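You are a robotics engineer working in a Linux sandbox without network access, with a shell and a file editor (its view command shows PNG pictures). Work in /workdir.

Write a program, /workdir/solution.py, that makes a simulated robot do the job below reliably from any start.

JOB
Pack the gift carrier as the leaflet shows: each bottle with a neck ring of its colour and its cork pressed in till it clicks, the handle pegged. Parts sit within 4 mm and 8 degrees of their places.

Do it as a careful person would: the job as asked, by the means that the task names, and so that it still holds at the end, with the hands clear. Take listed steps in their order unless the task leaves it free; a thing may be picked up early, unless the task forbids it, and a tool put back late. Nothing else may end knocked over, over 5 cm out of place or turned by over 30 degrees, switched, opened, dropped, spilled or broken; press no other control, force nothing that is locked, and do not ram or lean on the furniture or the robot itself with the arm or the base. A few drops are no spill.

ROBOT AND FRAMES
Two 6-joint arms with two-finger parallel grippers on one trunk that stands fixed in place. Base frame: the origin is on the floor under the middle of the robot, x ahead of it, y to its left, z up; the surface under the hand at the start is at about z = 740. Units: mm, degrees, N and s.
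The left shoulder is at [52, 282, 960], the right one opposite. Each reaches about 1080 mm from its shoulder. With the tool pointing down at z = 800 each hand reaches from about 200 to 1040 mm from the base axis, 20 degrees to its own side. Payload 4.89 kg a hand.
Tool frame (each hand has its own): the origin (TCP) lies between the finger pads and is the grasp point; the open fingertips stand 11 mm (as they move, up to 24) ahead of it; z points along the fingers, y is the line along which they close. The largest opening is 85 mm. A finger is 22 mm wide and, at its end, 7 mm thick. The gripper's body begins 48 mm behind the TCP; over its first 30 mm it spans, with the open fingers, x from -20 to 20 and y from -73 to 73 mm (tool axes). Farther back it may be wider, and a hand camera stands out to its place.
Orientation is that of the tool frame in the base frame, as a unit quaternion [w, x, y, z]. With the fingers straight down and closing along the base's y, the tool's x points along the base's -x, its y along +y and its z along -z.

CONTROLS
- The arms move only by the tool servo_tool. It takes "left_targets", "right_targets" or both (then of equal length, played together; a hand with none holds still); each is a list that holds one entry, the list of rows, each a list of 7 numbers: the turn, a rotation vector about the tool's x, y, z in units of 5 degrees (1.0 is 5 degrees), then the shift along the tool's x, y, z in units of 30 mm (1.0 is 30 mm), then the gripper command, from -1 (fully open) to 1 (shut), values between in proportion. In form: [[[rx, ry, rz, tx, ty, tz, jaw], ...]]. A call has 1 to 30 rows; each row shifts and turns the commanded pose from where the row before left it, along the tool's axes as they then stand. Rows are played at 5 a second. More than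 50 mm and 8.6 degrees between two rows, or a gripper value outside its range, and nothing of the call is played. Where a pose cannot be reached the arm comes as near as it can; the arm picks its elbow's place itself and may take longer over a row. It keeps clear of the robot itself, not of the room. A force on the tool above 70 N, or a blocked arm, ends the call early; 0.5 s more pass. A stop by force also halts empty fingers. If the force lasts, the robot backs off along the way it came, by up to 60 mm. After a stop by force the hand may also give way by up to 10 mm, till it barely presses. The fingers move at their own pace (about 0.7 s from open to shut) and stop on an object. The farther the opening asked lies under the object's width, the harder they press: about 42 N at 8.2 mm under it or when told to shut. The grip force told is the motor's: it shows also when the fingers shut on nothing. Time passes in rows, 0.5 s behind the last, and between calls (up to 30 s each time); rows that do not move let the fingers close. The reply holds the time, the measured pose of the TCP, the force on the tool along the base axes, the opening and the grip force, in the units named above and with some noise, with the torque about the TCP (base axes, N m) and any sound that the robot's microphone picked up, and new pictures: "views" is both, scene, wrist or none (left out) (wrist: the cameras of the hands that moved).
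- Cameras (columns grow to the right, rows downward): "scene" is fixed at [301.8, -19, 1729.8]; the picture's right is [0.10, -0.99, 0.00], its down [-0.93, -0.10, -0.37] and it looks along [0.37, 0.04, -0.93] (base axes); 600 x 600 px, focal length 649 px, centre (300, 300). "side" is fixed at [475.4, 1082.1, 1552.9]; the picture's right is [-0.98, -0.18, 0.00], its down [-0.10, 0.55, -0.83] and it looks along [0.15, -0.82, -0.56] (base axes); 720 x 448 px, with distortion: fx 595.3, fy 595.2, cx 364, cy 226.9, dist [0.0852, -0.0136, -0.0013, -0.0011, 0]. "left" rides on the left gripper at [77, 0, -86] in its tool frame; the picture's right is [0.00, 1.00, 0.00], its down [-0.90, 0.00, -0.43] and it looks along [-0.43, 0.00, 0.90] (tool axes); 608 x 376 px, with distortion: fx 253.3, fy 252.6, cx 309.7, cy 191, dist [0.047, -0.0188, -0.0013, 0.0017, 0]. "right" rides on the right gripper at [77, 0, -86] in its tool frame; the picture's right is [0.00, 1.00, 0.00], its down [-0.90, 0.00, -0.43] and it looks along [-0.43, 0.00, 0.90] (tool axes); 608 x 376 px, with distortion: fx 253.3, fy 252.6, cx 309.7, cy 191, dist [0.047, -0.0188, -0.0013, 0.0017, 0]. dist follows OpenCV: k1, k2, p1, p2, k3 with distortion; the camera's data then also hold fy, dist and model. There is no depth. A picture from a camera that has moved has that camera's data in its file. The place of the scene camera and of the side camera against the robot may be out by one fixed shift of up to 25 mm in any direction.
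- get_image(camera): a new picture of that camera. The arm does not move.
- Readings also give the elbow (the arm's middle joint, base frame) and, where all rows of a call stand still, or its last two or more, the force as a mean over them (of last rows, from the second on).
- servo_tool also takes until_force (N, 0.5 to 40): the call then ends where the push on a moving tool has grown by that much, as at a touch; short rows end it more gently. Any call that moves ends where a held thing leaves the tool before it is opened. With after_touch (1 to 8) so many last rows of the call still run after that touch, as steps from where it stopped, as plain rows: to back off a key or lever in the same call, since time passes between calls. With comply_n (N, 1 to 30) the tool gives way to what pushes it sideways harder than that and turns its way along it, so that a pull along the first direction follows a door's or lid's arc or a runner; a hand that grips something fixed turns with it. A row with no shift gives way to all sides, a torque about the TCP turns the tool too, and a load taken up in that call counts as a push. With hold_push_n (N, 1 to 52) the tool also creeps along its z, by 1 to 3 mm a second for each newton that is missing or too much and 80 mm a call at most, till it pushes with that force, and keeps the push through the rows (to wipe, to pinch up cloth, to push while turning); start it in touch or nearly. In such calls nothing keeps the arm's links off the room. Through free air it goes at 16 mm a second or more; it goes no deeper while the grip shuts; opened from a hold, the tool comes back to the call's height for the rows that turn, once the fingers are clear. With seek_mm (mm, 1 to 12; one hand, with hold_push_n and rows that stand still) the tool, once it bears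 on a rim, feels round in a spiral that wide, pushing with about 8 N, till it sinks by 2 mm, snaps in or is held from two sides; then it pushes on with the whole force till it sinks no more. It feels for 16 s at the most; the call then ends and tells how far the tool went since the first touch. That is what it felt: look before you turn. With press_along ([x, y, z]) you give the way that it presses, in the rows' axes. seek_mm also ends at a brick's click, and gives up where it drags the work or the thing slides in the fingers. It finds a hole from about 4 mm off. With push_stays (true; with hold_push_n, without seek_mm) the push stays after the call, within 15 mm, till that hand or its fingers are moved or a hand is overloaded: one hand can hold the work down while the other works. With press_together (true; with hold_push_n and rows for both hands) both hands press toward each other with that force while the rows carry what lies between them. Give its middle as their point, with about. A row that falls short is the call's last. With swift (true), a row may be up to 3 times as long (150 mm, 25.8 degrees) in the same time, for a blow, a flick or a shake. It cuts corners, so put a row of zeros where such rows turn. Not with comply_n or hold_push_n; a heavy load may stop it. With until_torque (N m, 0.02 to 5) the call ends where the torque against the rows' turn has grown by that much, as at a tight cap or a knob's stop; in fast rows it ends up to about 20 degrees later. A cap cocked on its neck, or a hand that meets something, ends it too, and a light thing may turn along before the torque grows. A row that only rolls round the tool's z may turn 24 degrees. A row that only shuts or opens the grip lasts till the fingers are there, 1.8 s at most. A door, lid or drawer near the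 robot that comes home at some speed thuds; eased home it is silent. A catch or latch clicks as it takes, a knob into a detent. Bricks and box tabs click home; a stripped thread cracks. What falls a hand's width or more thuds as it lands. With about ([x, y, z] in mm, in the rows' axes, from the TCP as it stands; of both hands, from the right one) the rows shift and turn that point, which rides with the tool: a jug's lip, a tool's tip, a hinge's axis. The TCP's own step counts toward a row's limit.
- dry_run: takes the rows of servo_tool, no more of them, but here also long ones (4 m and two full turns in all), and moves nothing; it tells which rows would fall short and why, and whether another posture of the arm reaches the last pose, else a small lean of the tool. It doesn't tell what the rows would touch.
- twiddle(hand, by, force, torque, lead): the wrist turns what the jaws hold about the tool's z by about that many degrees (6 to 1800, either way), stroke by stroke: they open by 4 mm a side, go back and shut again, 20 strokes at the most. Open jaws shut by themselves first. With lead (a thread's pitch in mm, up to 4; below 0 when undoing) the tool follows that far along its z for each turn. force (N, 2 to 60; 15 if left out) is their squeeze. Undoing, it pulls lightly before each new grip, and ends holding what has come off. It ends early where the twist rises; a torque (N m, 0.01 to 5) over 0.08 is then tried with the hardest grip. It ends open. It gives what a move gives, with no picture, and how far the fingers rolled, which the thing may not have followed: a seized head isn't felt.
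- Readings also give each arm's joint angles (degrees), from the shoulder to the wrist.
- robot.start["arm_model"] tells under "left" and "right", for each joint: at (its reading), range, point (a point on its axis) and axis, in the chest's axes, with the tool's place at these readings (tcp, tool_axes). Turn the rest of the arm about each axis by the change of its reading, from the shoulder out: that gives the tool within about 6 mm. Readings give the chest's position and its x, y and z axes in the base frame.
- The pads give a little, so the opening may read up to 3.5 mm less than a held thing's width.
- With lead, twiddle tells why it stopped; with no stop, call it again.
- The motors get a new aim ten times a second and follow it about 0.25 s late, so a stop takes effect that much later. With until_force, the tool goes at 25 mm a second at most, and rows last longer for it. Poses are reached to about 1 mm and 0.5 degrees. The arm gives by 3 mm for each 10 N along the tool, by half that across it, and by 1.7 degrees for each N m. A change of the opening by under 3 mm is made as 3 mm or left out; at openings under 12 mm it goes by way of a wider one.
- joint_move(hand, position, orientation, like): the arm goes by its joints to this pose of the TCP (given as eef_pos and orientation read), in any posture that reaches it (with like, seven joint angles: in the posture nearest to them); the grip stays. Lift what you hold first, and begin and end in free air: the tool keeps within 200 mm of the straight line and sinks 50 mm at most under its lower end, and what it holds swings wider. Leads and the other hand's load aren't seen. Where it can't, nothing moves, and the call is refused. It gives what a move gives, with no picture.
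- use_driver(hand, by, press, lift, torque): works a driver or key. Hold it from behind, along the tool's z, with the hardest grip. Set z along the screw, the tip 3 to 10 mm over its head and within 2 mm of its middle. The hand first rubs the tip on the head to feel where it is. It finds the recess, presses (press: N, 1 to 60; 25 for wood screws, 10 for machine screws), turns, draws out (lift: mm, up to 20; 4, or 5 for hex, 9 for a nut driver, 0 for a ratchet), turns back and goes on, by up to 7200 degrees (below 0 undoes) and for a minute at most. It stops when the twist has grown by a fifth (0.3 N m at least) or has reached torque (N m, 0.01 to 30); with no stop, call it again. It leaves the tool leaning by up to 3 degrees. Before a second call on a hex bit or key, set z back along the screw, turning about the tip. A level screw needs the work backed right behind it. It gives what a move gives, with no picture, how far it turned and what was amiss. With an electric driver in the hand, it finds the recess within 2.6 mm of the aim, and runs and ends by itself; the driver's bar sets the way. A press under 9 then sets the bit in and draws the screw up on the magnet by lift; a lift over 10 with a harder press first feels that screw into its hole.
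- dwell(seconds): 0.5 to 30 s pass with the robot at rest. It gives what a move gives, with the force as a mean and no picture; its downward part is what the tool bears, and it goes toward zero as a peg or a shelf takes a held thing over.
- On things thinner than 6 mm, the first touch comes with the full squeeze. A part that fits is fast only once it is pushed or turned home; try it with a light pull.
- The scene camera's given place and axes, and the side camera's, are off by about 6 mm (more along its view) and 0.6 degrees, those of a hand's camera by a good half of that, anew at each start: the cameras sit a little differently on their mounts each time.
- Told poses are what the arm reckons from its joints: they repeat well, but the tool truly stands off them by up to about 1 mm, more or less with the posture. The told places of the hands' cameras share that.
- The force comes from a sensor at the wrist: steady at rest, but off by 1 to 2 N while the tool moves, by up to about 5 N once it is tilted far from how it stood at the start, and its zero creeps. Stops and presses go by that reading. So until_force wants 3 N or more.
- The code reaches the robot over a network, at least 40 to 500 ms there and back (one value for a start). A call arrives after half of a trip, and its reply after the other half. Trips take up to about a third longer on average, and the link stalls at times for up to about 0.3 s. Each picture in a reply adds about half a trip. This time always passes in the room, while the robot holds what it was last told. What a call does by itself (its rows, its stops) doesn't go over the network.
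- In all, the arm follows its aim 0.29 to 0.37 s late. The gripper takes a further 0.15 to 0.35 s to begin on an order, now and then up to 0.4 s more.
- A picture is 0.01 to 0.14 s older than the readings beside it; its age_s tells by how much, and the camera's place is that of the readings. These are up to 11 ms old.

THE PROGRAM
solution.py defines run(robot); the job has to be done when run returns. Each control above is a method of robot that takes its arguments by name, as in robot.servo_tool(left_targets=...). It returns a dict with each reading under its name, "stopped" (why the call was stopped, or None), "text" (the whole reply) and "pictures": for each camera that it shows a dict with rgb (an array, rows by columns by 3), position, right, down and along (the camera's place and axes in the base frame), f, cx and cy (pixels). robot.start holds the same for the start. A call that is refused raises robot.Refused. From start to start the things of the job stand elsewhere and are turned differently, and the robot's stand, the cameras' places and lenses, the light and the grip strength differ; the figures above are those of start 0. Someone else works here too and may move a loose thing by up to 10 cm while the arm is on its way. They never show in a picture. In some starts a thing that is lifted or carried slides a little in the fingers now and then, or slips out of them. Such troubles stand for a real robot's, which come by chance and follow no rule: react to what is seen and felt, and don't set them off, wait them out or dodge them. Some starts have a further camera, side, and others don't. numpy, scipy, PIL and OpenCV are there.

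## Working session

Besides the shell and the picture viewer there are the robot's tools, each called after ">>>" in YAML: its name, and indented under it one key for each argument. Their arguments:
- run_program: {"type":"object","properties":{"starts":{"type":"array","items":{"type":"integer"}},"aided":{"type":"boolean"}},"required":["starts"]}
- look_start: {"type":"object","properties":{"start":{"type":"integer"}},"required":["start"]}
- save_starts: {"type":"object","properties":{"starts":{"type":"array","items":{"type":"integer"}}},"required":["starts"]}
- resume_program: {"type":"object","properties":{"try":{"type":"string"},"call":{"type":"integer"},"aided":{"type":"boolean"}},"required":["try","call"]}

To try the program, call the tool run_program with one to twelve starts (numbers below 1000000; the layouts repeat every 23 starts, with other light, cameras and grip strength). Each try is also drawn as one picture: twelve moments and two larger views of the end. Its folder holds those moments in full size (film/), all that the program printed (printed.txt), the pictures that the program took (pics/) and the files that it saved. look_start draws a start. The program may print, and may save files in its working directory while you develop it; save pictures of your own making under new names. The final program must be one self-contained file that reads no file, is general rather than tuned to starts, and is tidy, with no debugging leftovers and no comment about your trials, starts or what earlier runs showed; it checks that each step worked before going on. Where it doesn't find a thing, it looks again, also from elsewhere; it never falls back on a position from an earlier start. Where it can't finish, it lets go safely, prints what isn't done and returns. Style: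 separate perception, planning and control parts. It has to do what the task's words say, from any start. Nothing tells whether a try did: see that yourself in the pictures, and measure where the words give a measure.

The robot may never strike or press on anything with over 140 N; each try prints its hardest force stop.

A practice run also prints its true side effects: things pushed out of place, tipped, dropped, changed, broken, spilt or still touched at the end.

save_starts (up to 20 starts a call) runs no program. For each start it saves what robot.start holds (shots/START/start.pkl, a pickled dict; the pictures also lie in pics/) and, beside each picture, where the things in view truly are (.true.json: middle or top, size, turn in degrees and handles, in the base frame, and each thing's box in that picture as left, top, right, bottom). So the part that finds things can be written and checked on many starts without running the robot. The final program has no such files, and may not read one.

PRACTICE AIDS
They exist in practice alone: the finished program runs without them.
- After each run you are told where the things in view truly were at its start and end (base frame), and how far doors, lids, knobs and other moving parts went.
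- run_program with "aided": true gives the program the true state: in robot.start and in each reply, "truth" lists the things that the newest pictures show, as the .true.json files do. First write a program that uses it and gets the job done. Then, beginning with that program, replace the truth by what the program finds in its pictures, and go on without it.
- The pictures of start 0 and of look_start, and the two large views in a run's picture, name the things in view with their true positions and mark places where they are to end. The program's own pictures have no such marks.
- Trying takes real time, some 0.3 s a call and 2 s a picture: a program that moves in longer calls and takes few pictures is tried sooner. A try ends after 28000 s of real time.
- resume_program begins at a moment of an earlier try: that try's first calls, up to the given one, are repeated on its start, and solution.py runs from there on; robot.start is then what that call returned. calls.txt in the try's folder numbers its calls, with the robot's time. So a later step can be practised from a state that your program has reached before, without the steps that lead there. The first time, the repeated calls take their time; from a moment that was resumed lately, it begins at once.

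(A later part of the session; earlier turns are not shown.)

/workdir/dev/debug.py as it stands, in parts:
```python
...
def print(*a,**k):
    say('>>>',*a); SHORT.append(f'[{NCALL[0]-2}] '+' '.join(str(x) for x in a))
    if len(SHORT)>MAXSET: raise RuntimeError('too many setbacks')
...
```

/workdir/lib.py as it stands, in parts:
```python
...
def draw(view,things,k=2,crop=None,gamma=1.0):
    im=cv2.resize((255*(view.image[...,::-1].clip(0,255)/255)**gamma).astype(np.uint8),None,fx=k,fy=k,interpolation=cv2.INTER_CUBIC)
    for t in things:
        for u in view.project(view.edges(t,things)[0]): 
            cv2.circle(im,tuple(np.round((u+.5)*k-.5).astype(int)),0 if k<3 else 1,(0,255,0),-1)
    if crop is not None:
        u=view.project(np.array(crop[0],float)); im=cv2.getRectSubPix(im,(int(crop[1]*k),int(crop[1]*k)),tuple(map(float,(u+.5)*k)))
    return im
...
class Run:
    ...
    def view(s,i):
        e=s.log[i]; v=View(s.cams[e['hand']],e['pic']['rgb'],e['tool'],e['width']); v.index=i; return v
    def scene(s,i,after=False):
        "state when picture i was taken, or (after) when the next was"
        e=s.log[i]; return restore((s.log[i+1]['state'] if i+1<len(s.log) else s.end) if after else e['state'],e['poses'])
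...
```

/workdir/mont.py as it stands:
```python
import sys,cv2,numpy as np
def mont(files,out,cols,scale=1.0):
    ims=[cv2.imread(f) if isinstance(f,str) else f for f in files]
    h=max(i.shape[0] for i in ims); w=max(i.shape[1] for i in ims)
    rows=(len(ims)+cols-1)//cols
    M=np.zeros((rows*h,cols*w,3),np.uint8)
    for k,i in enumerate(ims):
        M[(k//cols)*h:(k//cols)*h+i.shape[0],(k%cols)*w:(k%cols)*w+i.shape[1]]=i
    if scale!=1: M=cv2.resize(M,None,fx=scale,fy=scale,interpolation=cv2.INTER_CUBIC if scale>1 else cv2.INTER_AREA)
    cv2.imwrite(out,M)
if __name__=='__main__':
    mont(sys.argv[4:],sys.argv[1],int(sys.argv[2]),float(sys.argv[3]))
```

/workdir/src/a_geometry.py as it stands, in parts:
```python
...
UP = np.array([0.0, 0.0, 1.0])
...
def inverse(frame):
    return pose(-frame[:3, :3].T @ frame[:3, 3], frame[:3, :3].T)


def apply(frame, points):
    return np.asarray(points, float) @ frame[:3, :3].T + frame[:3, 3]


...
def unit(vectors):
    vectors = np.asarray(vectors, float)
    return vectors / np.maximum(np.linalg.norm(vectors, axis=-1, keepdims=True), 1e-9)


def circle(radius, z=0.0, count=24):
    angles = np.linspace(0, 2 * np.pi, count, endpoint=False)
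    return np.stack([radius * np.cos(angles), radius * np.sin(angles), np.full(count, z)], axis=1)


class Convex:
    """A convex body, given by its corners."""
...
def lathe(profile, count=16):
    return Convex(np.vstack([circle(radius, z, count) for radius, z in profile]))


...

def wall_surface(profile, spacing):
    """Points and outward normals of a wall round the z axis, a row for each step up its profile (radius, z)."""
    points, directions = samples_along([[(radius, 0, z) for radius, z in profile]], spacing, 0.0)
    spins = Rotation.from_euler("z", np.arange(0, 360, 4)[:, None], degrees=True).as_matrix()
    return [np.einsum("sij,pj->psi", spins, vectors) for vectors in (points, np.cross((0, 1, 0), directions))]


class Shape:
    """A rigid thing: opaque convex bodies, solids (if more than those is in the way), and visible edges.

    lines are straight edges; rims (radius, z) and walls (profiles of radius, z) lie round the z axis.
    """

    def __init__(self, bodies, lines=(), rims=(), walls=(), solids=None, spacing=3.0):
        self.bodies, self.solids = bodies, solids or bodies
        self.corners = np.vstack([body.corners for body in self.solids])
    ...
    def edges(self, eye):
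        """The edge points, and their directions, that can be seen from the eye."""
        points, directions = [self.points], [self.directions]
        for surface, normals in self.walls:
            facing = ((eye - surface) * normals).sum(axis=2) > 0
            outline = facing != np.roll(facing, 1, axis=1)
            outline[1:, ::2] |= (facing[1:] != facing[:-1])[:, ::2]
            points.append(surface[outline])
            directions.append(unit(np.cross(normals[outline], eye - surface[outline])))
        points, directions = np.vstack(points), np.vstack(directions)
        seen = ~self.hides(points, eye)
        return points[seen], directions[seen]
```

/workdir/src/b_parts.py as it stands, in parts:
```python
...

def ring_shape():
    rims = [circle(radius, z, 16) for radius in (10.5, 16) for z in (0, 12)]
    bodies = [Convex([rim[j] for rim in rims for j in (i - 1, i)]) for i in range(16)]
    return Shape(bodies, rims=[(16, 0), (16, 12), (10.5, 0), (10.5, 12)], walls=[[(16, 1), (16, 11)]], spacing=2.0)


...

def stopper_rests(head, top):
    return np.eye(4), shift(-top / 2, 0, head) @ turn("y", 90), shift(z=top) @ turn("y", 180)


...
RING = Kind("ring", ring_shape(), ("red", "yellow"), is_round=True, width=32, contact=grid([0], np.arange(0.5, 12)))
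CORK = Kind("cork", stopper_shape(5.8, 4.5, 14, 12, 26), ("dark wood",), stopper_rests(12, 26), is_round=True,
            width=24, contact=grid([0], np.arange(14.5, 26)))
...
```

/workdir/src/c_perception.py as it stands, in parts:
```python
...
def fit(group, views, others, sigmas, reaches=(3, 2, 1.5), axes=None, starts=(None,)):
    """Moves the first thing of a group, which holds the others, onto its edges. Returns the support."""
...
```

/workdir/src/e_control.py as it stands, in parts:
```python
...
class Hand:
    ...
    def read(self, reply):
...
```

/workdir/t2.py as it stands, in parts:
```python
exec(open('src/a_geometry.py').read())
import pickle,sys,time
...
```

View /workdir/v/b.png

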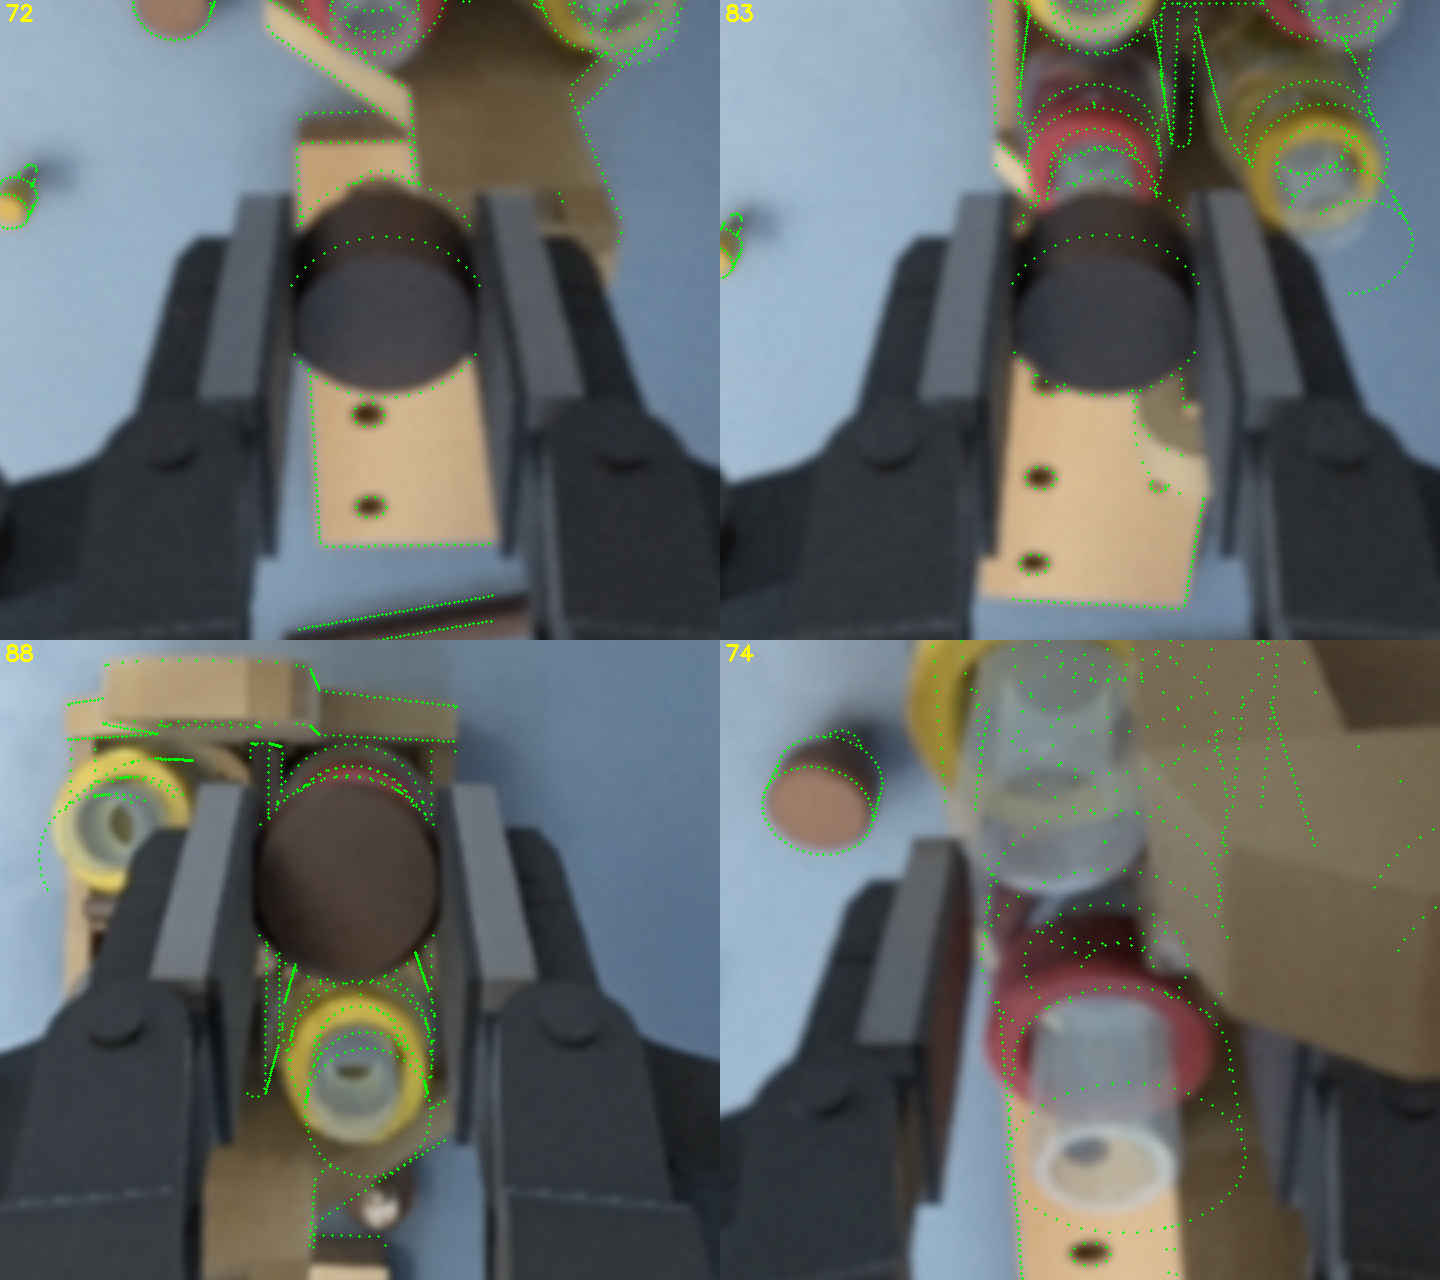

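View /workdir/v/a.png

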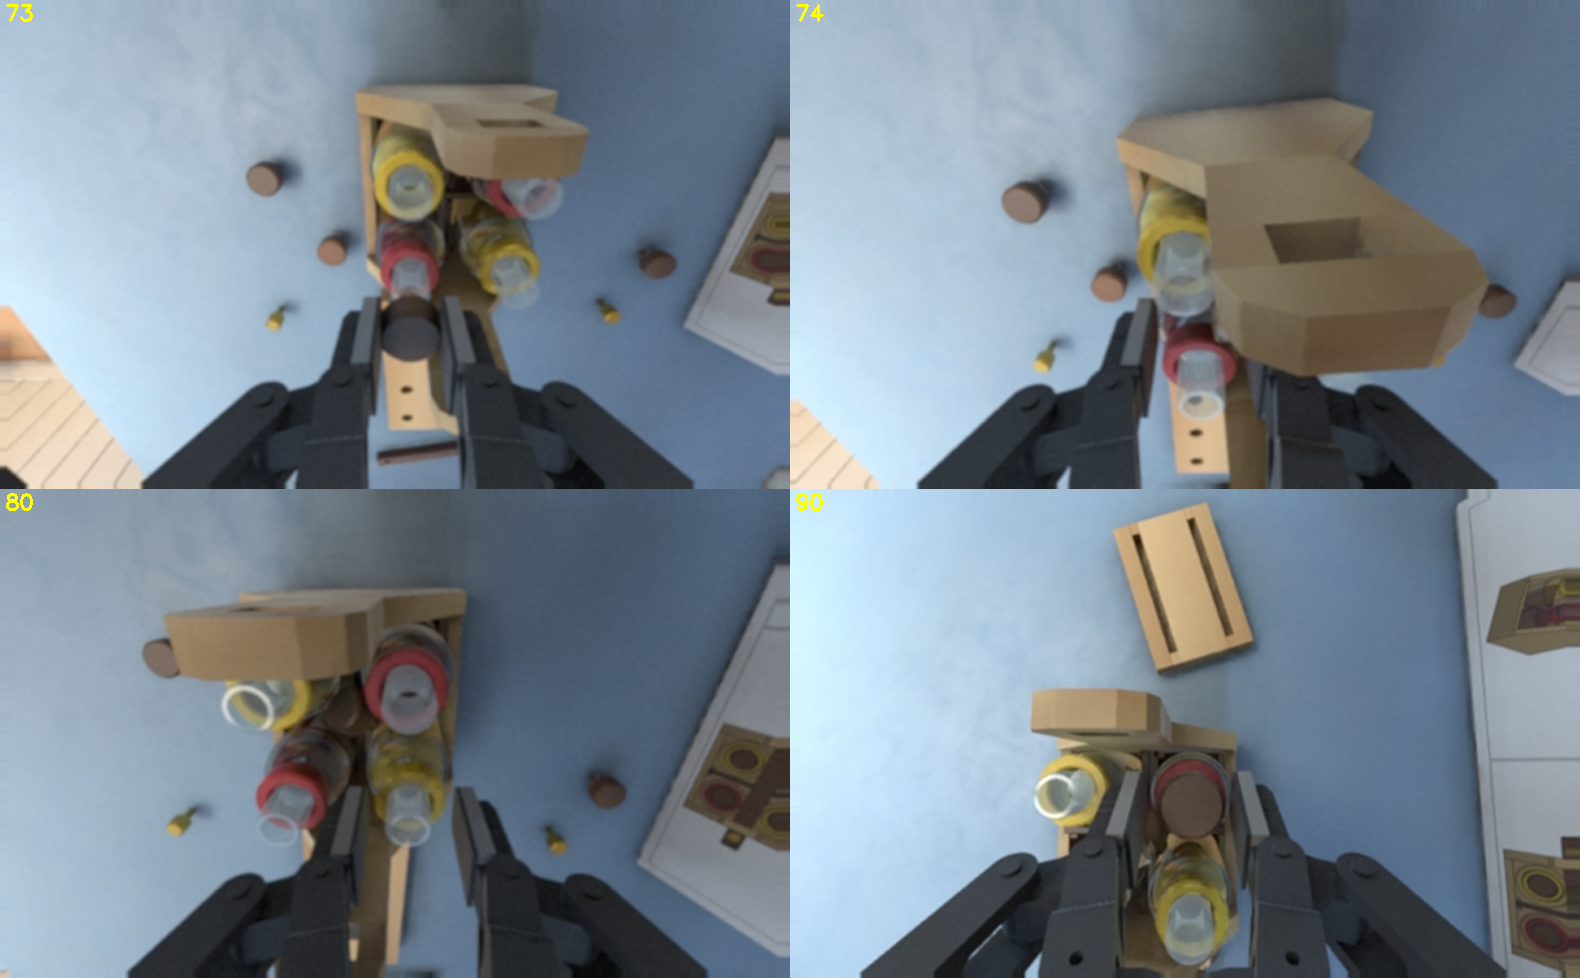

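```bash
cd /workdir && grep -h " hand " runs/013_start*/log.txt | grep ERR | awk '{print}' | sed 's/F \[[^]]*\]//' | cut -c1-170 | head -70; echo; grep -n -B6 -A3 "left the tool" runs/013_start15/log.txt | cut -c1-260
```

```text
    v16 hand  [-0.1 -0.2  0.   0.1 -0.  -0. ] e0.63 alt 0.71 [-0.6  2.5 -1. ] w 4.9  ERR[-0.4 -0.2 -0.5] tilt 1/0.2
    v17 hand  [ 0.1 -0.   0.   0.   0.   0. ] e0.69 alt 0.72 [-0.5  1.7 -0.6] w 4.9  ERR[ 0.1 -0.2 -0.4] tilt 1/0.2
    v18 hand  [-0.  0. -0. -0.  0. -0.] e0.00 alt 0.00 [-0. -0.  0.] w 4.9  ERR[-0.  -0.3 -0.3] tilt 0/0.0
    v22 hand  [-0.1 -0.  -0.  -0.  -0.   0. ] e0.64 alt 0.67 [-1.2  0.6  1.1] w 4.9  ERR[-0.4 -0.3  0.5] tilt 180/0.4
    v23 hand  [ 0.1 -0.   0.   0.   0.   0.1] e0.57 alt 0.61 [ 1.1 -2.5  1.7] w 4.9  ERR[ 0.1 -0.  -0. ] tilt 180/0.4
    v27 hand  [ 0.2 -0.1  0.   0.   0.  -0. ] e0.30 alt 0.45 [ 6.2 -7.6  2.9] w 18.9  ERR[-0.4  2.8 -0.2] tilt 1/0.3
    v28 hand  [-0.1 -0.3  0.   0.1 -0.   0. ] e0.20 alt 0.35 [ 7.4 -5.3  0.1] w 18.9  ERR[ 0.2  3.5 -0.6] tilt 0/0.4
    v32 hand  [ 0.2 -0.1  0.   0.   0.   0. ] e0.18 alt 0.35 [ 6.6  0.6 -2.3] w 18.9  ERR[-1.1  3.4 -0.9] tilt 0/0.1
    v33 hand  [ 0.2 -0.1  0.   0.   0.  -0. ] e0.18 alt 0.32 [-1.5  1.5 -4.2] w 18.9  ERR[-1.8  2.8 -0.3] tilt 0/0.1
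    v37 hand  [ 0.1  0.1  0.  -0.  -0.  -0. ] e0.44 alt 0.50 [ 1.2 -0.7 -0.7] w 18.4  ERR[0.1 1.  0.7] tilt 0/0.5
    v38 hand  [-0.   0.1  0.  -0.  -0.  -0. ] e0.40 alt 0.45 [ 1.  -0.3 -0.7] w 18.4  ERR[0.2 0.2 0.7] tilt 0/0.5
    v42 hand  [ 0.3 -0.   0.1 -0.  -0.  -0. ] e0.35 alt 0.43 [-0.2 -4.7  0. ] w 18.9  ERR[-0.3  0.2  0. ] tilt 0/0.3
    v43 hand  [ 0.2  0.   0.1 -0.  -0.  -0. ] e0.35 alt 0.44 [ 1.1 -1.1 -1.9] w 18.9  ERR[ 0.3  0.1 -1. ] tilt 0/0.3
    v47 hand  [-0.1 -0.  -0.   0.   0.  -0. ] e0.43 alt 0.53 [-1.4  5.3 -4.1] w 31.6  ERR[-0.6 -0.3  0.4] tilt 0/0.1
    v48 hand  [-0.  0.  0. -0.  0.  0.] e0.39 alt 0.51 [-1.4  5.4 -4.2] w 31.6  ERR[-0.3  0.  -0.3] tilt 0/0.3
    v52 hand  [-0.1  0.  -0.   0.  -0.   0. ] e0.48 alt 0.58 [-0.4  2.7 -2.9] w 31.3  ERR[-0.1  0.8 -0.6] tilt 0/0.3
    v53 hand  [-0.1 -0.   0.   0.  -0.   0. ] e0.46 alt 0.59 [-0.5  2.1 -1.7] w 31.3  ERR[-0.3 -0.1  0.1] tilt 0/0.3
    v62 hand SLID [-4.1  0.1  5.8 -0.  -1.5 -0. ] e0.20 alt 0.52 [-4.   5.9 -1.5] w 32.1  ERR[-1.7 -3.2 -6.2] tilt 0/1.3
    v63 hand  [ 0.  0. -0. -0.  0. -0.] e0.50 alt 0.53 [ 0.4 -0.7  0.4] w 32.1  ERR[-2.  -3.2 -6.1] tilt 2/0.3
    v67 hand  [ 0.2  0.   0.1 -0.   0.  -0. ] e0.31 alt 0.50 [-1.5  3.5 -3.3] w 31.6  ERR[-0.1 -0.7 -0.4] tilt 0/0.2
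    v68 hand  [-0. -0.  0. -0.  0. -0.] e0.32 alt 0.45 [-2.   3.8 -3.2] w 31.6  ERR[ 0.1 -0.6 -0.7] tilt 0/0.2
    v77 hand SLID [-6.3  0.1  6.7 -0.   1.2 -0. ] e0.29 alt 0.61 [-6.7  6.6  1.2] w 24.0  ERR[-2.5  3.7 -6.9] tilt 0/1.0
    v78 hand  [ 0.  0. -0.  0. -0. -0.] e0.62 alt 0.62 [ 0.1 -0.2  0.1] w 24.0  ERR[ 0.6 -4.1 -6.2] tilt 1/0.3
    v79 hand  [ 0.  0. -0. -0.  0. -0.] e0.58 alt 0.59 [-0.1 -0.4  0.6] w 24.0  ERR[ 0.4 -4.9 -6.2] tilt 1/0.3
    v16 hand  [ 0.  -0.3  0.   0.1 -0.  -0.1] e0.66 alt 0.74 [-0.3  2.7 -1.1] w 4.8  ERR[-0.9 -0.8  0.4] tilt 0/0.3
    v17 hand  [ 0.1  0.   0.   0.  -0.  -0.1] e0.58 alt 0.66 [ 0.6 -0.8 -3.1] w 4.8  ERR[-1.4 -1.1  0.3] tilt 0/0.3
    v18 hand  [ 0. -0. -0. -0. -0.  0.] e0.00 alt 0.00 [ 0. -0.  0.] w 4.8  ERR[-1.2 -1.1  0.4] tilt 0/0.2
    v22 hand  [-0.1 -0.3  0.   0.1 -0.  -0.1] e0.51 alt 0.67 [-7.4 -5.  -2.4] w 4.8  ERR[-0.7 -0.3 -0.5] tilt 180/0.4
    v23 hand  [-0.1 -0.1  0.   0.1 -0.  -0.1] e0.43 alt 0.46 [-2.7  3.1  0.8] w 4.8  ERR[-0.7 -0.4 -0.3] tilt 180/0.4
    v27 hand  [ 0.   0.1  0.  -0.1  0.  -0. ] e0.36 alt 0.55 [ 3.3  1.4 -4.4] w 18.3  ERR[-1.5  2.6  0.2] tilt 0/0.3
    v28 hand  [ 0.1 -0.3  0.   0.1 -0.   0. ] e0.35 alt 0.54 [ 6.1 -4.2  0.9] w 18.3  ERR[-1.8  1.8  0.3] tilt 0/0.4
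    v32 hand  [-0.1  0.  -0.  -0.  -0.  -0. ] e0.40 alt 0.47 [ 4.9 -2.8 -4.2] w 18.1  ERR[-1.8  0.7 -0.2] tilt 0/0.6
    v33 hand  [ 0.1  0.1  0.  -0.   0.  -0. ] e0.35 alt 0.50 [ 0.6  2.2 -0.4] w 18.1  ERR[-2.3  1.1 -0.5] tilt 0/0.6
    v37 hand  [-0.2  0.2  0.  -0.1 -0.  -0. ] e0.40 alt 0.54 [ 3.5 -1.2 -3.4] w 18.3  ERR[-0.8 -1.5  0.2] tilt 1/0.4
    v38 hand  [-0.2 -0.  -0.  -0.  -0.   0. ] e0.44 alt 0.55 [ 2.7 -0.8 -2.1] w 18.3  ERR[-0.9 -1.3 -0.1] tilt 1/0.4
    v42 hand  [-0.2 -0.2 -0.   0.  -0.   0. ] e0.50 alt 0.60 [ 4.3  3.1 -0.7] w 18.8  ERR[-0.4 -0.2 -1.7] tilt 0/0.5
    v43 hand  [-0.1  0.   0.   0.  -0.   0. ] e0.49 alt 0.53 [ 3.3 -1.  -2.3] w 18.8  ERR[-0.4 -0.1 -1.7] tilt 0/0.6
    v47 hand SLID [-3.1 -0.   2.5  0.  -5.6 -0. ] e0.04 alt 0.61 [-3.2  2.5 -5.6] w 30.8  ERR[ 1.5 -5.8 -7.1] tilt 1/5.4
    v48 hand  [-0.  -0.1 -0.   0.  -0.   0. ] e0.56 alt 0.56 [ 0.7 -0.9  0.3] w 30.8  ERR[ 1.5 -5.  -6.9] tilt 5/0.2
    v52 hand SLID [-3.6 -0.1  6.7  0.  -4.5  0. ] e0.34 alt 0.68 [-3.8  6.6 -4.5] w 31.2  ERR[ 2.4 -4.7 -6.7] tilt 0/4.3
    v53 hand  [ 0.2 -0.   0.   0.   0.   0. ] e0.56 alt 0.58 [-2.1  2.9 -0.8] w 31.2  ERR[ 1.6 -4.7 -7. ] tilt 5/0.5
    v57 hand SLID [-3.3 -0.1  5.9  0.  -4.   0. ] e0.27 alt 0.59 [-3.2  5.9 -4. ] w 31.2  ERR[-2.7 -5.7 -6.1] tilt 0/3.7
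    v58 hand  [-0.  -0.1  0.   0.  -0.   0. ] e0.59 alt 0.58 [-0.7  0.6  0.6] w 31.2  ERR[-2.4 -5.1 -6.8] tilt 4/0.2
    v62 hand  [-0.7 -0.  -0.1  0.  -0.  -0. ] e0.37 alt 0.50 [-3.3  3.8  3.1] w 31.2  ERR[-0.8 -1.6 -0.3] tilt 1/0.6
    v63 hand  [-0.2 -0.1 -0.   0.  -0.   0. ] e0.40 alt 0.58 [-2.1  6.1 -4.1] w 31.2  ERR[-1.7 -1.6 -0.3] tilt 1/0.6
    v67 hand SLID [-1.  -0.2  2.5  0.  -1.9 -0. ] e0.48 alt 0.71 [-1.1  2.4 -1.9] w 23.7  ERR[-0.7 -1.  -3. ] tilt 1/2.4
    v68 hand  [ 0.1  0.1  0.  -0.  -0.  -0. ] e0.74 alt 0.84 [-4.7  5.2 -0.1] w 23.7  ERR[-1.4 -0.9 -3.1] tilt 2/0.2
    v72 hand SLID [-4.2  0.   6.6 -0.  -2.8 -0. ] e0.39 alt 0.63 [-4.7  6.4 -2.8] w 23.7  ERR[-1.  -5.4 -7.3] tilt 0/2.6
    v73 hand  [-0.1  0.  -0.  -0.  -0.  -0. ] e0.56 alt 0.61 [-2.8 -1.8  8.6] w 23.7  ERR[-2.2 -4.8 -6.5] tilt 3/0.5
    v74 hand  [ 0. -0.  0.  0. -0.  0.] e0.62 alt 0.65 [-3.2 -1.3  8.7] w 23.7  ERR[-1.4 -5.5 -6.9] tilt 3/0.5
    v88 hand  [ 0.1 -0.   0.  -0.   0.   0.1] e0.83 alt 0.85 [-1.   0.9  1.7] w 16.0  ERR[-0.6  0.1 -0. ] tilt 0/0.1
    v89 hand  [ 0.   0.1  0.1 -0.  -0.   0.1] e0.77 alt 0.84 [-1.7  1.4  0.5] w 16.0  ERR[-0.5 -0.1 -0.8] tilt 0/0.1
    v16 hand  [-0.1 -0.   0.   0.  -0.  -0. ] e0.81 alt 0.86 [ 0.5  1.9 -1.4] w 4.9  ERR[0.4 0.8 0.1] tilt 0/0.4
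    v17 hand  [ 0.  0.  0.  0.  0. -0.] e0.64 alt 0.74 [ 0.9 -0.7 -3.7] w 4.9  ERR[-0.3  0.9 -0.6] tilt 0/0.4
    v18 hand  [-0. -0. -0. -0. -0. -0.] e0.00 alt 0.00 [-0. -0. -0.] w 4.9  ERR[ 0.2 -0.1 -0.4] tilt 0/0.1
    v22 hand  [ 0.1  0.   0.  -0.   0.  -0. ] e0.65 alt 0.74 [-1.2  2.  -0.7] w 4.9  ERR[-0.3 -0.2 -0.4] tilt 180/0.1
    v23 hand  [ 0.1 -0.   0.  -0.  -0.   0. ] e0.64 alt 0.68 [-1.7  0.1  0.6] w 4.9  ERR[-0.2  0.3  0.3] tilt 180/0.1
    v27 hand  [ 0.6  0.1  0.1 -0.   0.1 -0. ] e0.41 alt 0.51 [ 6.4 -3.3  1.3] w 18.8  ERR[-1.2  3.3 -0.6] tilt 0/0.1
    v28 hand  [ 0.2 -0.   0.   0.  -0.   0. ] e0.33 alt 0.52 [ 6.1 -3.2  1.5] w 18.8  ERR[-0.7  3.7  0.1] tilt 1/0.1
    v32 hand  [ 0.1  0.1  0.  -0.   0.  -0. ] e0.28 alt 0.45 [ 2.6  0.9 -3.6] w 18.3  ERR[-0.3  0.5 -0. ] tilt 1/0.2
    v33 hand  [ 0.3  0.3  0.  -0.1  0.  -0. ] e0.40 alt 0.47 [ 4.3 -2.4 -3.2] w 18.3  ERR[-0.   0.  -0.2] tilt 0/0.2
    v37 hand  [-0.4  0.2 -0.1 -0.  -0.1 -0. ] e0.39 alt 0.53 [ 4.9 -1.6 -3.9] w 18.8  ERR[-0.6 -0.8 -0.5] tilt 1/0.1
    v38 hand  [-0.2  0.1 -0.1 -0.  -0.  -0. ] e0.43 alt 0.56 [ 4.6 -1.2 -3.6] w 18.8  ERR[-0.4 -1.5  0.1] tilt 1/0.1
    v42 hand  [-0.2 -0.1 -0.   0.  -0.1  0. ] e0.48 alt 0.57 [ 3.  -1.5 -1.7] w 18.8  ERR[ 0.1  1.  -0.6] tilt 0/0.2
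    v43 hand  [-0.2 -0.1  0.   0.1 -0.1  0. ] e0.48 alt 0.56 [ 1.2 -0.3 -0.9] w 18.8  ERR[ 0.5  1.2 -0.9] tilt 0/0.2
    v47 hand  [-0.5 -0.  -0.1 -0.  -0.  -0. ] e0.41 alt 0.57 [-1.4  5.2 -4.3] w 31.3  ERR[-0.  -0.7 -0.7] tilt 0/0.1
    v48 hand  [ 0. -0. -0. -0.  0.  0.] e0.34 alt 0.53 [-2.1  6.5 -5. ] w 31.3  ERR[ 0.2 -0.7 -0.5] tilt 0/0.1
    v52 hand  [-0.2 -0.  -0.   0.  -0.   0. ] e0.39 alt 0.51 [-2.   5.7 -3.7] w 31.3  ERR[ 0.8 -0.8  0. ] tilt 0/0.2
    v53 hand  [-0. -0.  0.  0.  0.  0.] e0.36 alt 0.54 [-2.2  6.2 -4.5] w 31.3  ERR[ 0.3 -0.6  0.2] tilt 0/0.2
    v57 hand  [ 0.1  0.   0.1  0.  -0.   0. ] e0.58 alt 0.65 [ 0.1  1.4 -2. ] w 31.6  ERR[ 0.3  0.4 -1.4] tilt 0/0.5

272-TAKE handle bar [ 519.8 -249.8  739.8] call 400 t976 left c5.3 +0/30>+0/-81 tip [-73.5   0.    1.5]
273-    v91 handle bar ok [ 0.9 -0.4  0.   0.  -0.   0.1] e0.92 m1.48 ERR[ 0.7 -0.2 -0.2] tilt 0/0.0
274-    v92 handle bar ok [-1.6 -0.7 -0.1  0.  -0.   0. ] e0.79 m1.43 ERR[-0.9 -0.9 -0.2] tilt 0/0.0
275-    feel 409 free [-0.4 -0.3  0.7] F [ 1.4 -0.3  0. ] M [ 60 190  40]
276-    open 0 16.0 grip 41.5 F [ 1.4 -0.1  0. ]
277-  LEAVE [823.2 124.  892.8] on carrier call 411
278:      ! 412 stopped in row 7 (left hand): the held thing left the tool; the commanded pose is now the measured one |  ['stopped', 'text', 'time_s', 'stopped in row 7 (left hand)', 'truth', 'pictures']
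279:>>> Setback: the left hand was stopped on its way: stopped in row 7 (left hand): the held thing left the tool; the commanded pose is now the measured one.
280->>> Setback: the handle bar has slipped out of the fingers.
281-TAKE handle bar [ 525.8 -254.9  740.1] call 422 t1035 left c5.3 -0/-118>+0/-81 tip [-73.5   0.    1.5]
282-    v96 handle bar ok [ 0.1  0.4 -0.1  0.  -0.  -0.1] e0.92 m1.44 ERR[-0.1  0.4  0.1] tilt 0/0.0
283-    v97 handle bar ok [-0.9 -0.8 -0.1 -0.   0.   0.1] e0.84 m1.45 ERR[-0.9 -0.4 -0. ] tilt 0/0.0
284-    feel 430 free [-0.3  0.1 -0.3] F [ 1.3 -0.2  0. ] M [ 20 170  40]
285-    open 0 16.0 grip 41.6 F [ 1.3 -0.1  0.1]
286:      ! 432 stopped in row 5 (left hand): the held thing left the tool; the commanded pose is now the measured one |  ['stopped', 'text', 'time_s', 'stopped in row 5 (left hand)', 'truth', 'pictures']
287:>>> Setback: the left hand was stopped on its way: stopped in row 5 (left hand): the held thing left the tool; the commanded pose is now the measured one.
288->>> Setback: the handle bar has slipped out of the fingers.
289-TAKE handle bar [ 525.5 -254.5  740.1] call 440 t1090 left c5.3 -0/-118>+0/-81 tip [-73.5   0.    1.5]
290-    v101 handle bar ok [ 0.2  0.3 -0.1  0.  -0.   0.2] e0.88 m1.44 ERR[-0.3  0.8  0. ] tilt 0/0.0
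291-    v102 handle bar ok [-0.9 -0.7 -0.1 -0.   0.  -0.1] e0.83 m1.45 ERR[-1.1  0.1 -0.1] tilt 0/0.0
292-    feel 448 free [-0.2 -0.  -0.5] F [0.8 0.1 0.4] M [-20 130  30]
293-    open 0 16.0 grip 41.7 F [1.  0.3 0.2]
294-  LEAVE [823.2 124.  892.8] on carrier call 450
295:      ! 452 stopped in row 9 (left hand): the held thing left the tool; the commanded pose is now the measured one |  ['stopped', 'text', 'time_s', 'stopped in row 9 (left hand)', 'truth', 'pictures']
296:>>> Setback: the left hand was stopped on its way: stopped in row 9 (left hand): the held thing left the tool; the commanded pose is now the measured one.
```

```bash
cd /workdir && export OMP_NUM_THREADS=1 OPENBLAS_NUM_THREADS=1 && cat > t14.py <<'E'
from lib import *
o=[]
for n,i in (('013_start1',47),('013_start1',62),('013_start15',47),('013_start15',52),('013_start15',67),('013_start15',72),('013_start20',47),('013_start1',72)):
    r=Run(n); v=r.view(i); sc=r.scene(i); t=[t for t in sc.things if isinstance(t.holder,FakeHand)][0]
    a=draw(v,[t],5,(t.middle,96),gamma=.6); o.append(a)
    print(n,i,t,t.seat[:3,3], [ (u['name'],apply(inverse(v.tool),u['centre'])) for u in (r.log[i]['truth'] or []) if np.linalg.norm(u['centre']-t.middle)<15], apply(t.seat,t.kind.shape.middle))
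mont(o,'v/a.png',4)
E
python3 t14.py
```

```text
013_start1 47 red ring [ 0.11  0.   25.88] [('neck ring', array([ 0.18,  0.63, 20.3 ]))] [ 0.1   0.   19.88]
013_start1 62 yellow ring [ 0.15  0.   25.28] [('neck ring', array([-0.86, -0.15, 18.9 ]))] [ 0.14  0.   19.28]
013_start15 47 red ring [-0.1   0.   24.83] [('neck ring', array([ 0.96,  1.02, 14.21]))] [-0.08  0.   18.83]
013_start15 52 red ring [ 0.07  0.   24.81] [('neck ring', array([ 0.12,  1.03, 18.71]))] [ 0.05  0.   18.81]
013_start15 67 cork [-12.76   0.    31.73] [('cork stopper', array([-4.77, -1.23, 21.31]))] [-4.42  0.   21.76]
013_start15 72 cork [ 0.46  0.   35.9 ] [('cork stopper', array([ 0.62,  0.91, 22.21]))] [ 0.46  0.   22.9 ]
013_start20 47 red ring [ 0.29  0.   24.66] [('neck ring', array([ 0.81,  0.19, 19.  ]))] [ 0.29  0.   18.66]
013_start1 72 cork [ 0.09  0.   36.22] [] [ 0.09  0.   23.22]
```

View /workdir/v/a.png

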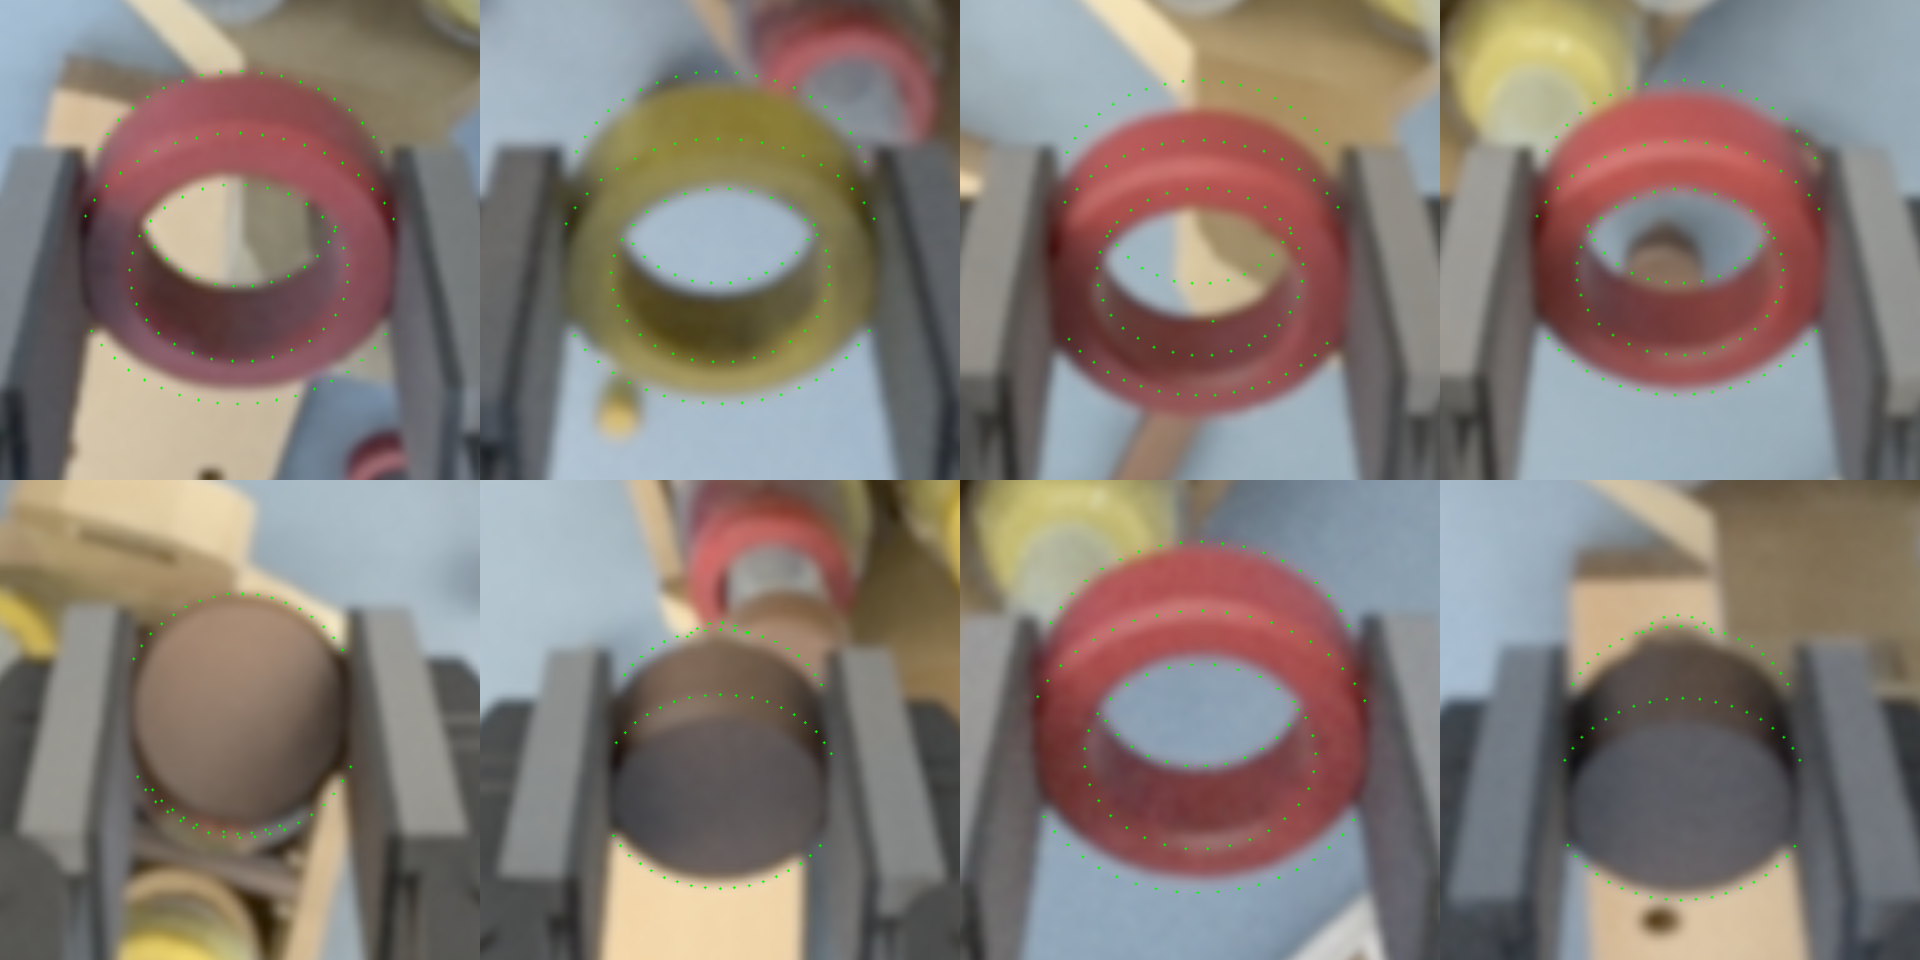

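```bash
cd /workdir && export OMP_NUM_THREADS=1 OPENBLAS_NUM_THREADS=1 && python3 - <<'E'
import re
p='src/a_geometry.py'; s=open(p).read()
old=s[s.index('def wall_surface'):s.index('class Shape')]
new='''def rounded(profile):
    """A profile of (radius, z) from corners (radius, z, rounding); the rounded corners are right angles."""
    corners, result = np.array(profile, float), []
    for index, (*corner, size) in enumerate(corners):
        back, on = (unit(corners[(index + step) % len(corners), :2] - corner) * size for step in (-1, 1))
        for angle in np.radians(np.linspace(0, 90, 5) if size else [0]):
            result.append(corner + back * (1 - np.sin(angle)) + on * (1 - np.cos(angle)))
    return result


def wall_surface(profile, spacing):
    """A wall round the z axis, in bands up its profile (radius, z): their lower rims, middles and outward normals."""
    corners = np.insert(np.array(profile, float), 1, 0, axis=1)
    joints = np.vstack([np.linspace(a, b, int(np.linalg.norm(b - a) / spacing) + 1, endpoint=False)
                        for a, b in zip(corners[:-1], corners[1:])] + [corners[-1:]])
    steps = np.diff(joints, axis=0)
    spins = Rotation.from_euler("z", np.arange(0, 360, 4)[:, None], degrees=True).as_matrix()
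    return [np.einsum("sij,pj->psi", spins, vectors)
            for vectors in (joints[:-1], joints[:-1] + steps / 2, np.cross((0, 1, 0), unit(steps)))]


'''
s=s.replace(old,new)
old=s[s.index('        for surface, normals in self.walls:'):s.index('        points, directions = np.vstack(points), np.vstack(directions)\n        seen')]
new='''        for rims, middles, normals in self.walls:
            facing = ((eye - middles) * normals).sum(axis=2) > 0
            flank, brow = facing != np.roll(facing, 1, axis=1), np.zeros_like(facing)
            brow[1:, ::2] = (facing[1:] != facing[:-1])[:, ::2]
            points += [middles[flank], rims[brow]]
            directions += [unit(np.cross(normals[flank], eye - middles[flank])), unit(np.cross(UP, rims[brow]))]
'''
s=s.replace(old,new)
open(p,'w').write(s)
p='src/b_parts.py'; s=open(p).read()
old=s[s.index('def ring_shape'):s.index('def stopper_rests')]
new='''def ring_shape(outer=1.5, inner=1.0, big=16, small=10.5):
    profile = rounded([(13, 0, 0), (big, 0, outer), (big, 12, outer), (small, 12, inner), (small, 0, inner), (13, 0, 0)])
    rims = [circle(radius, z, 16) for radius, z in profile[1:-1:2]]
    bodies = [Convex([rim[j] for rim in rims for j in (i - 1, i)]) for i in range(16)]
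    return Shape(bodies, walls=[profile], spacing=2.0)


def stopper_shape(shank, tip, neck, head, top, under=1.0, over=1.5, crease=None):
    """A head of that radius between the heights neck and top, on a shank that tapers to its tip."""
    stem = [(tip - 0.5, 0), (tip, 0), (shank, 4), (shank, neck)]
    cap = rounded([(head - 2.5, neck, 0), (head, neck, under), (head, top, over), (head - 2.5, top, 0)])
    return Shape([lathe(stem + [(shank, neck + 1)]), lathe(cap[::2])], rims=crease or (), walls=[stem, cap], spacing=1.5)


'''
s=s.replace(old,new)
open(p,'w').write(s)
E
cat > t15.py <<'E'
from lib import *
H={RING:[],CORK:[]}
for s in (1,15,18,20):
    r=Run(f'013_start{s}'); prev=None
    for i,e in enumerate(r.log):
        sc=r.scene(i); t=[t for t in sc.things if isinstance(t.holder,FakeHand) and t.holder.name==e['hand']]
        if t and t[0].kind in H and prev is None:
            t=t[0]; U=[apply(inverse(e['tool']),u['centre'])-apply(t.seat,t.kind.shape.middle) for u in (e['truth'] or []) if np.linalg.norm(u['centre']-t.middle)<15]
            if not U or abs(U[0][2])<1.2: H[t.kind].append((r.view(i),t,t.seat.copy(),f'{s}/{i}'))
        prev=t or None
print({k.name:[h[3] for h in v] for k,v in H.items()})
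def test(kind,shape):
    kind.shape=shape; E=[];D=[];E2=[]
    for v,t,seat,_ in H[kind]:
        t.seat=seat.copy(); E.append(fit([t],[v],[],(1.5,1.5,.15,.1,.1,.1),(3,2,1.5,1.5),v.tool))
        s0=t.seat.copy(); E2.append(fit([t],[v],[],(8,1,8,.1,.1,.1),(2,1.5,1.5,1.5),v.tool)); D.append((t.seat-s0)[2,3])
    return f'{np.mean(E):.3f} {np.mean(E2):.3f} dz {np.mean(D):+.2f} sd {np.std(D):.2f}'
if __name__=='__main__':
  for o in (1,1.5,2,2.4):
    for i in (.3,1,1.5,2): print('ring',o,i,test(RING,ring_shape(o,i)))
  for u in (.3,1,1.5,2.4):
    for o in (1,1.5,2,2.4): print('cork',u,o,test(CORK,stopper_shape(5.8,4.5,14,12,26,u,o)))
E
python3 t15.py
```

```text
{'ring': ['1/47', '1/52', '1/62', '1/67', '15/52', '15/57', '15/62', '18/47', '18/52', '18/62', '20/47', '20/62'], 'cork': ['1/72', '1/77', '1/83', '1/88', '15/67', '15/72', '15/78', '15/83', '18/67', '18/72', '20/67', '20/72', '20/77', '20/82']}
ring 1 0.3 0.551 0.592 dz +0.86 sd 0.97
ring 1 1 0.586 0.709 dz +1.99 sd 0.67
ring 1 1.5 0.515 0.691 dz +2.15 sd 0.87
ring 1 2 0.435 0.582 dz +1.57 sd 1.49
ring 1.5 0.3 0.615 0.653 dz +0.97 sd 0.58
ring 1.5 1 0.647 0.720 dz +1.19 sd 0.59
ring 1.5 1.5 0.575 0.671 dz +1.20 sd 0.66
ring 1.5 2 0.484 0.584 dz +1.17 sd 0.71
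ring 2 0.3 0.664 0.678 dz +0.09 sd 0.59
ring 2 1 0.690 0.708 dz +0.23 sd 0.53
ring 2 1.5 0.611 0.632 dz +0.20 sd 0.50
ring 2 2 0.524 0.543 dz +0.20 sd 0.49
ring 2.4 0.3 0.646 0.685 dz -0.63 sd 0.68
ring 2.4 1 0.670 0.687 dz -0.46 sd 0.71
ring 2.4 1.5 0.585 0.598 dz -0.50 sd 0.66
ring 2.4 2 0.498 0.503 dz -0.29 sd 0.54
cork 0.3 1 0.502 0.644 dz +1.74 sd 1.55
cork 0.3 1.5 0.528 0.697 dz +1.95 sd 1.20
cork 0.3 2 0.564 0.698 dz +1.47 sd 0.94
cork 0.3 2.4 0.619 0.695 dz +0.92 sd 0.84
cork 1 1 0.514 0.733 dz +2.49 sd 0.98
cork 1 1.5 0.558 0.736 dz +1.86 sd 0.88
cork 1 2 0.642 0.734 dz +1.19 sd 0.68
cork 1 2.4 0.691 0.727 dz +0.62 sd 0.60
cork 1.5 1 0.526 0.741 dz +2.24 sd 0.85
cork 1.5 1.5 0.593 0.736 dz +1.52 sd 0.74
cork 1.5 2 0.679 0.730 dz +0.79 sd 0.65
cork 1.5 2.4 0.701 0.724 dz +0.24 sd 0.62
cork 2.4 1 0.574 0.695 dz +1.53 sd 0.65
cork 2.4 1.5 0.639 0.690 dz +0.84 sd 0.63
cork 2.4 2 0.680 0.704 dz +0.13 sd 0.67
cork 2.4 2.4 0.669 0.699 dz -0.40 sd 0.77
```

```bash
cd /workdir && export OMP_NUM_THREADS=1 OPENBLAS_NUM_THREADS=1 && cat > t16.py <<'E'
from t15 import *
for o,i,b,s in ((2,.7,16,10.5),(1.5,.7,15.8,10.5),(1,.7,15.6,10.5),(1.5,.7,15.7,10.3),(1.5,1,15.8,10.3),(2,1,16,10.3),(1.5,.3,15.8,10.7),(1.2,1.2,15.7,10.3)): print('ring',o,i,b,s,test(RING,ring_shape(o,i,b,s)))
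for u,o,h in ((1.5,2.4,12),(1,2,11.8),(1.5,2,11.8),(1,1.5,11.6),(1.5,1.5,11.6),(1,1,11.4),(2,2,11.9)):
  for c in (None,[(h-.3*o,26-.3*o)],[(h-.6*o,26-.1*o)]): print('cork',u,o,h,c,test(CORK,stopper_shape(5.8,4.5,14,h,26,u,o,c)))
E
python3 t16.py
```

```text
{'ring': ['1/47', '1/52', '1/62', '1/67', '15/52', '15/57', '15/62', '18/47', '18/52', '18/62', '20/47', '20/62'], 'cork': ['1/72', '1/77', '1/83', '1/88', '15/67', '15/72', '15/78', '15/83', '18/67', '18/72', '20/67', '20/72', '20/77', '20/82']}
ring 2 0.7 16 10.5 0.701 0.715 dz +0.16 sd 0.60
ring 1.5 0.7 15.8 10.5 0.688 0.698 dz +0.13 sd 0.56
ring 1 0.7 15.6 10.5 0.662 0.671 dz +0.11 sd 0.55
ring 1.5 0.7 15.7 10.3 0.664 0.685 dz -0.48 sd 0.46
ring 1.5 1 15.8 10.3 0.710 0.717 dz +0.07 sd 0.46
ring 2 1 16 10.3 0.722 0.729 dz +0.07 sd 0.47
ring 1.5 0.3 15.8 10.7 0.662 0.671 dz +0.19 sd 0.68
ring 1.2 1.2 15.7 10.3 0.705 0.715 dz +0.17 sd 0.47
cork 1.5 2.4 12 None 0.701 0.724 dz +0.24 sd 0.62
cork 1.5 2.4 12 [(11.28, 25.28)] 0.560 0.589 dz -0.02 sd 0.75
cork 1.5 2.4 12 [(10.56, 25.76)] 0.580 0.611 dz +0.20 sd 0.83
cork 1 2 11.8 None 0.694 0.738 dz -0.11 sd 0.84
cork 1 2 11.8 [(11.200000000000001, 25.4)] 0.567 0.598 dz -0.07 sd 1.01
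cork 1 2 11.8 [(10.600000000000001, 25.8)] 0.582 0.600 dz -0.05 sd 0.79
cork 1.5 2 11.8 None 0.676 0.728 dz -0.50 sd 0.72
cork 1.5 2 11.8 [(11.200000000000001, 25.4)] 0.554 0.598 dz -0.47 sd 0.98
cork 1.5 2 11.8 [(10.600000000000001, 25.8)] 0.555 0.579 dz -0.27 sd 0.87
cork 1 1.5 11.6 None 0.651 0.730 dz -0.72 sd 1.12
cork 1 1.5 11.6 [(11.15, 25.55)] 0.556 0.603 dz -0.54 sd 1.11
cork 1 1.5 11.6 [(10.7, 25.85)] 0.536 0.549 dz -0.28 sd 0.72
cork 1.5 1.5 11.6 None 0.621 0.714 dz -1.15 sd 0.91
cork 1.5 1.5 11.6 [(11.15, 25.55)] 0.529 0.594 dz -0.99 sd 1.01
cork 1.5 1.5 11.6 [(10.7, 25.85)] 0.505 0.534 dz -0.44 sd 1.00
cork 1 1 11.4 None 0.599 0.665 dz -0.46 sd 1.10
cork 1 1 11.4 [(11.1, 25.7)] 0.519 0.586 dz -0.66 sd 1.11
cork 1 1 11.4 [(10.8, 25.9)] 0.511 0.551 dz -0.97 sd 0.86
cork 2 2 11.9 None 0.687 0.712 dz -0.19 sd 0.59
cork 2 2 11.9 [(11.3, 25.4)] 0.557 0.598 dz -0.66 sd 0.76
cork 2 2 11.9 [(10.700000000000001, 25.8)] 0.526 0.557 dz +0.03 sd 1.00
```

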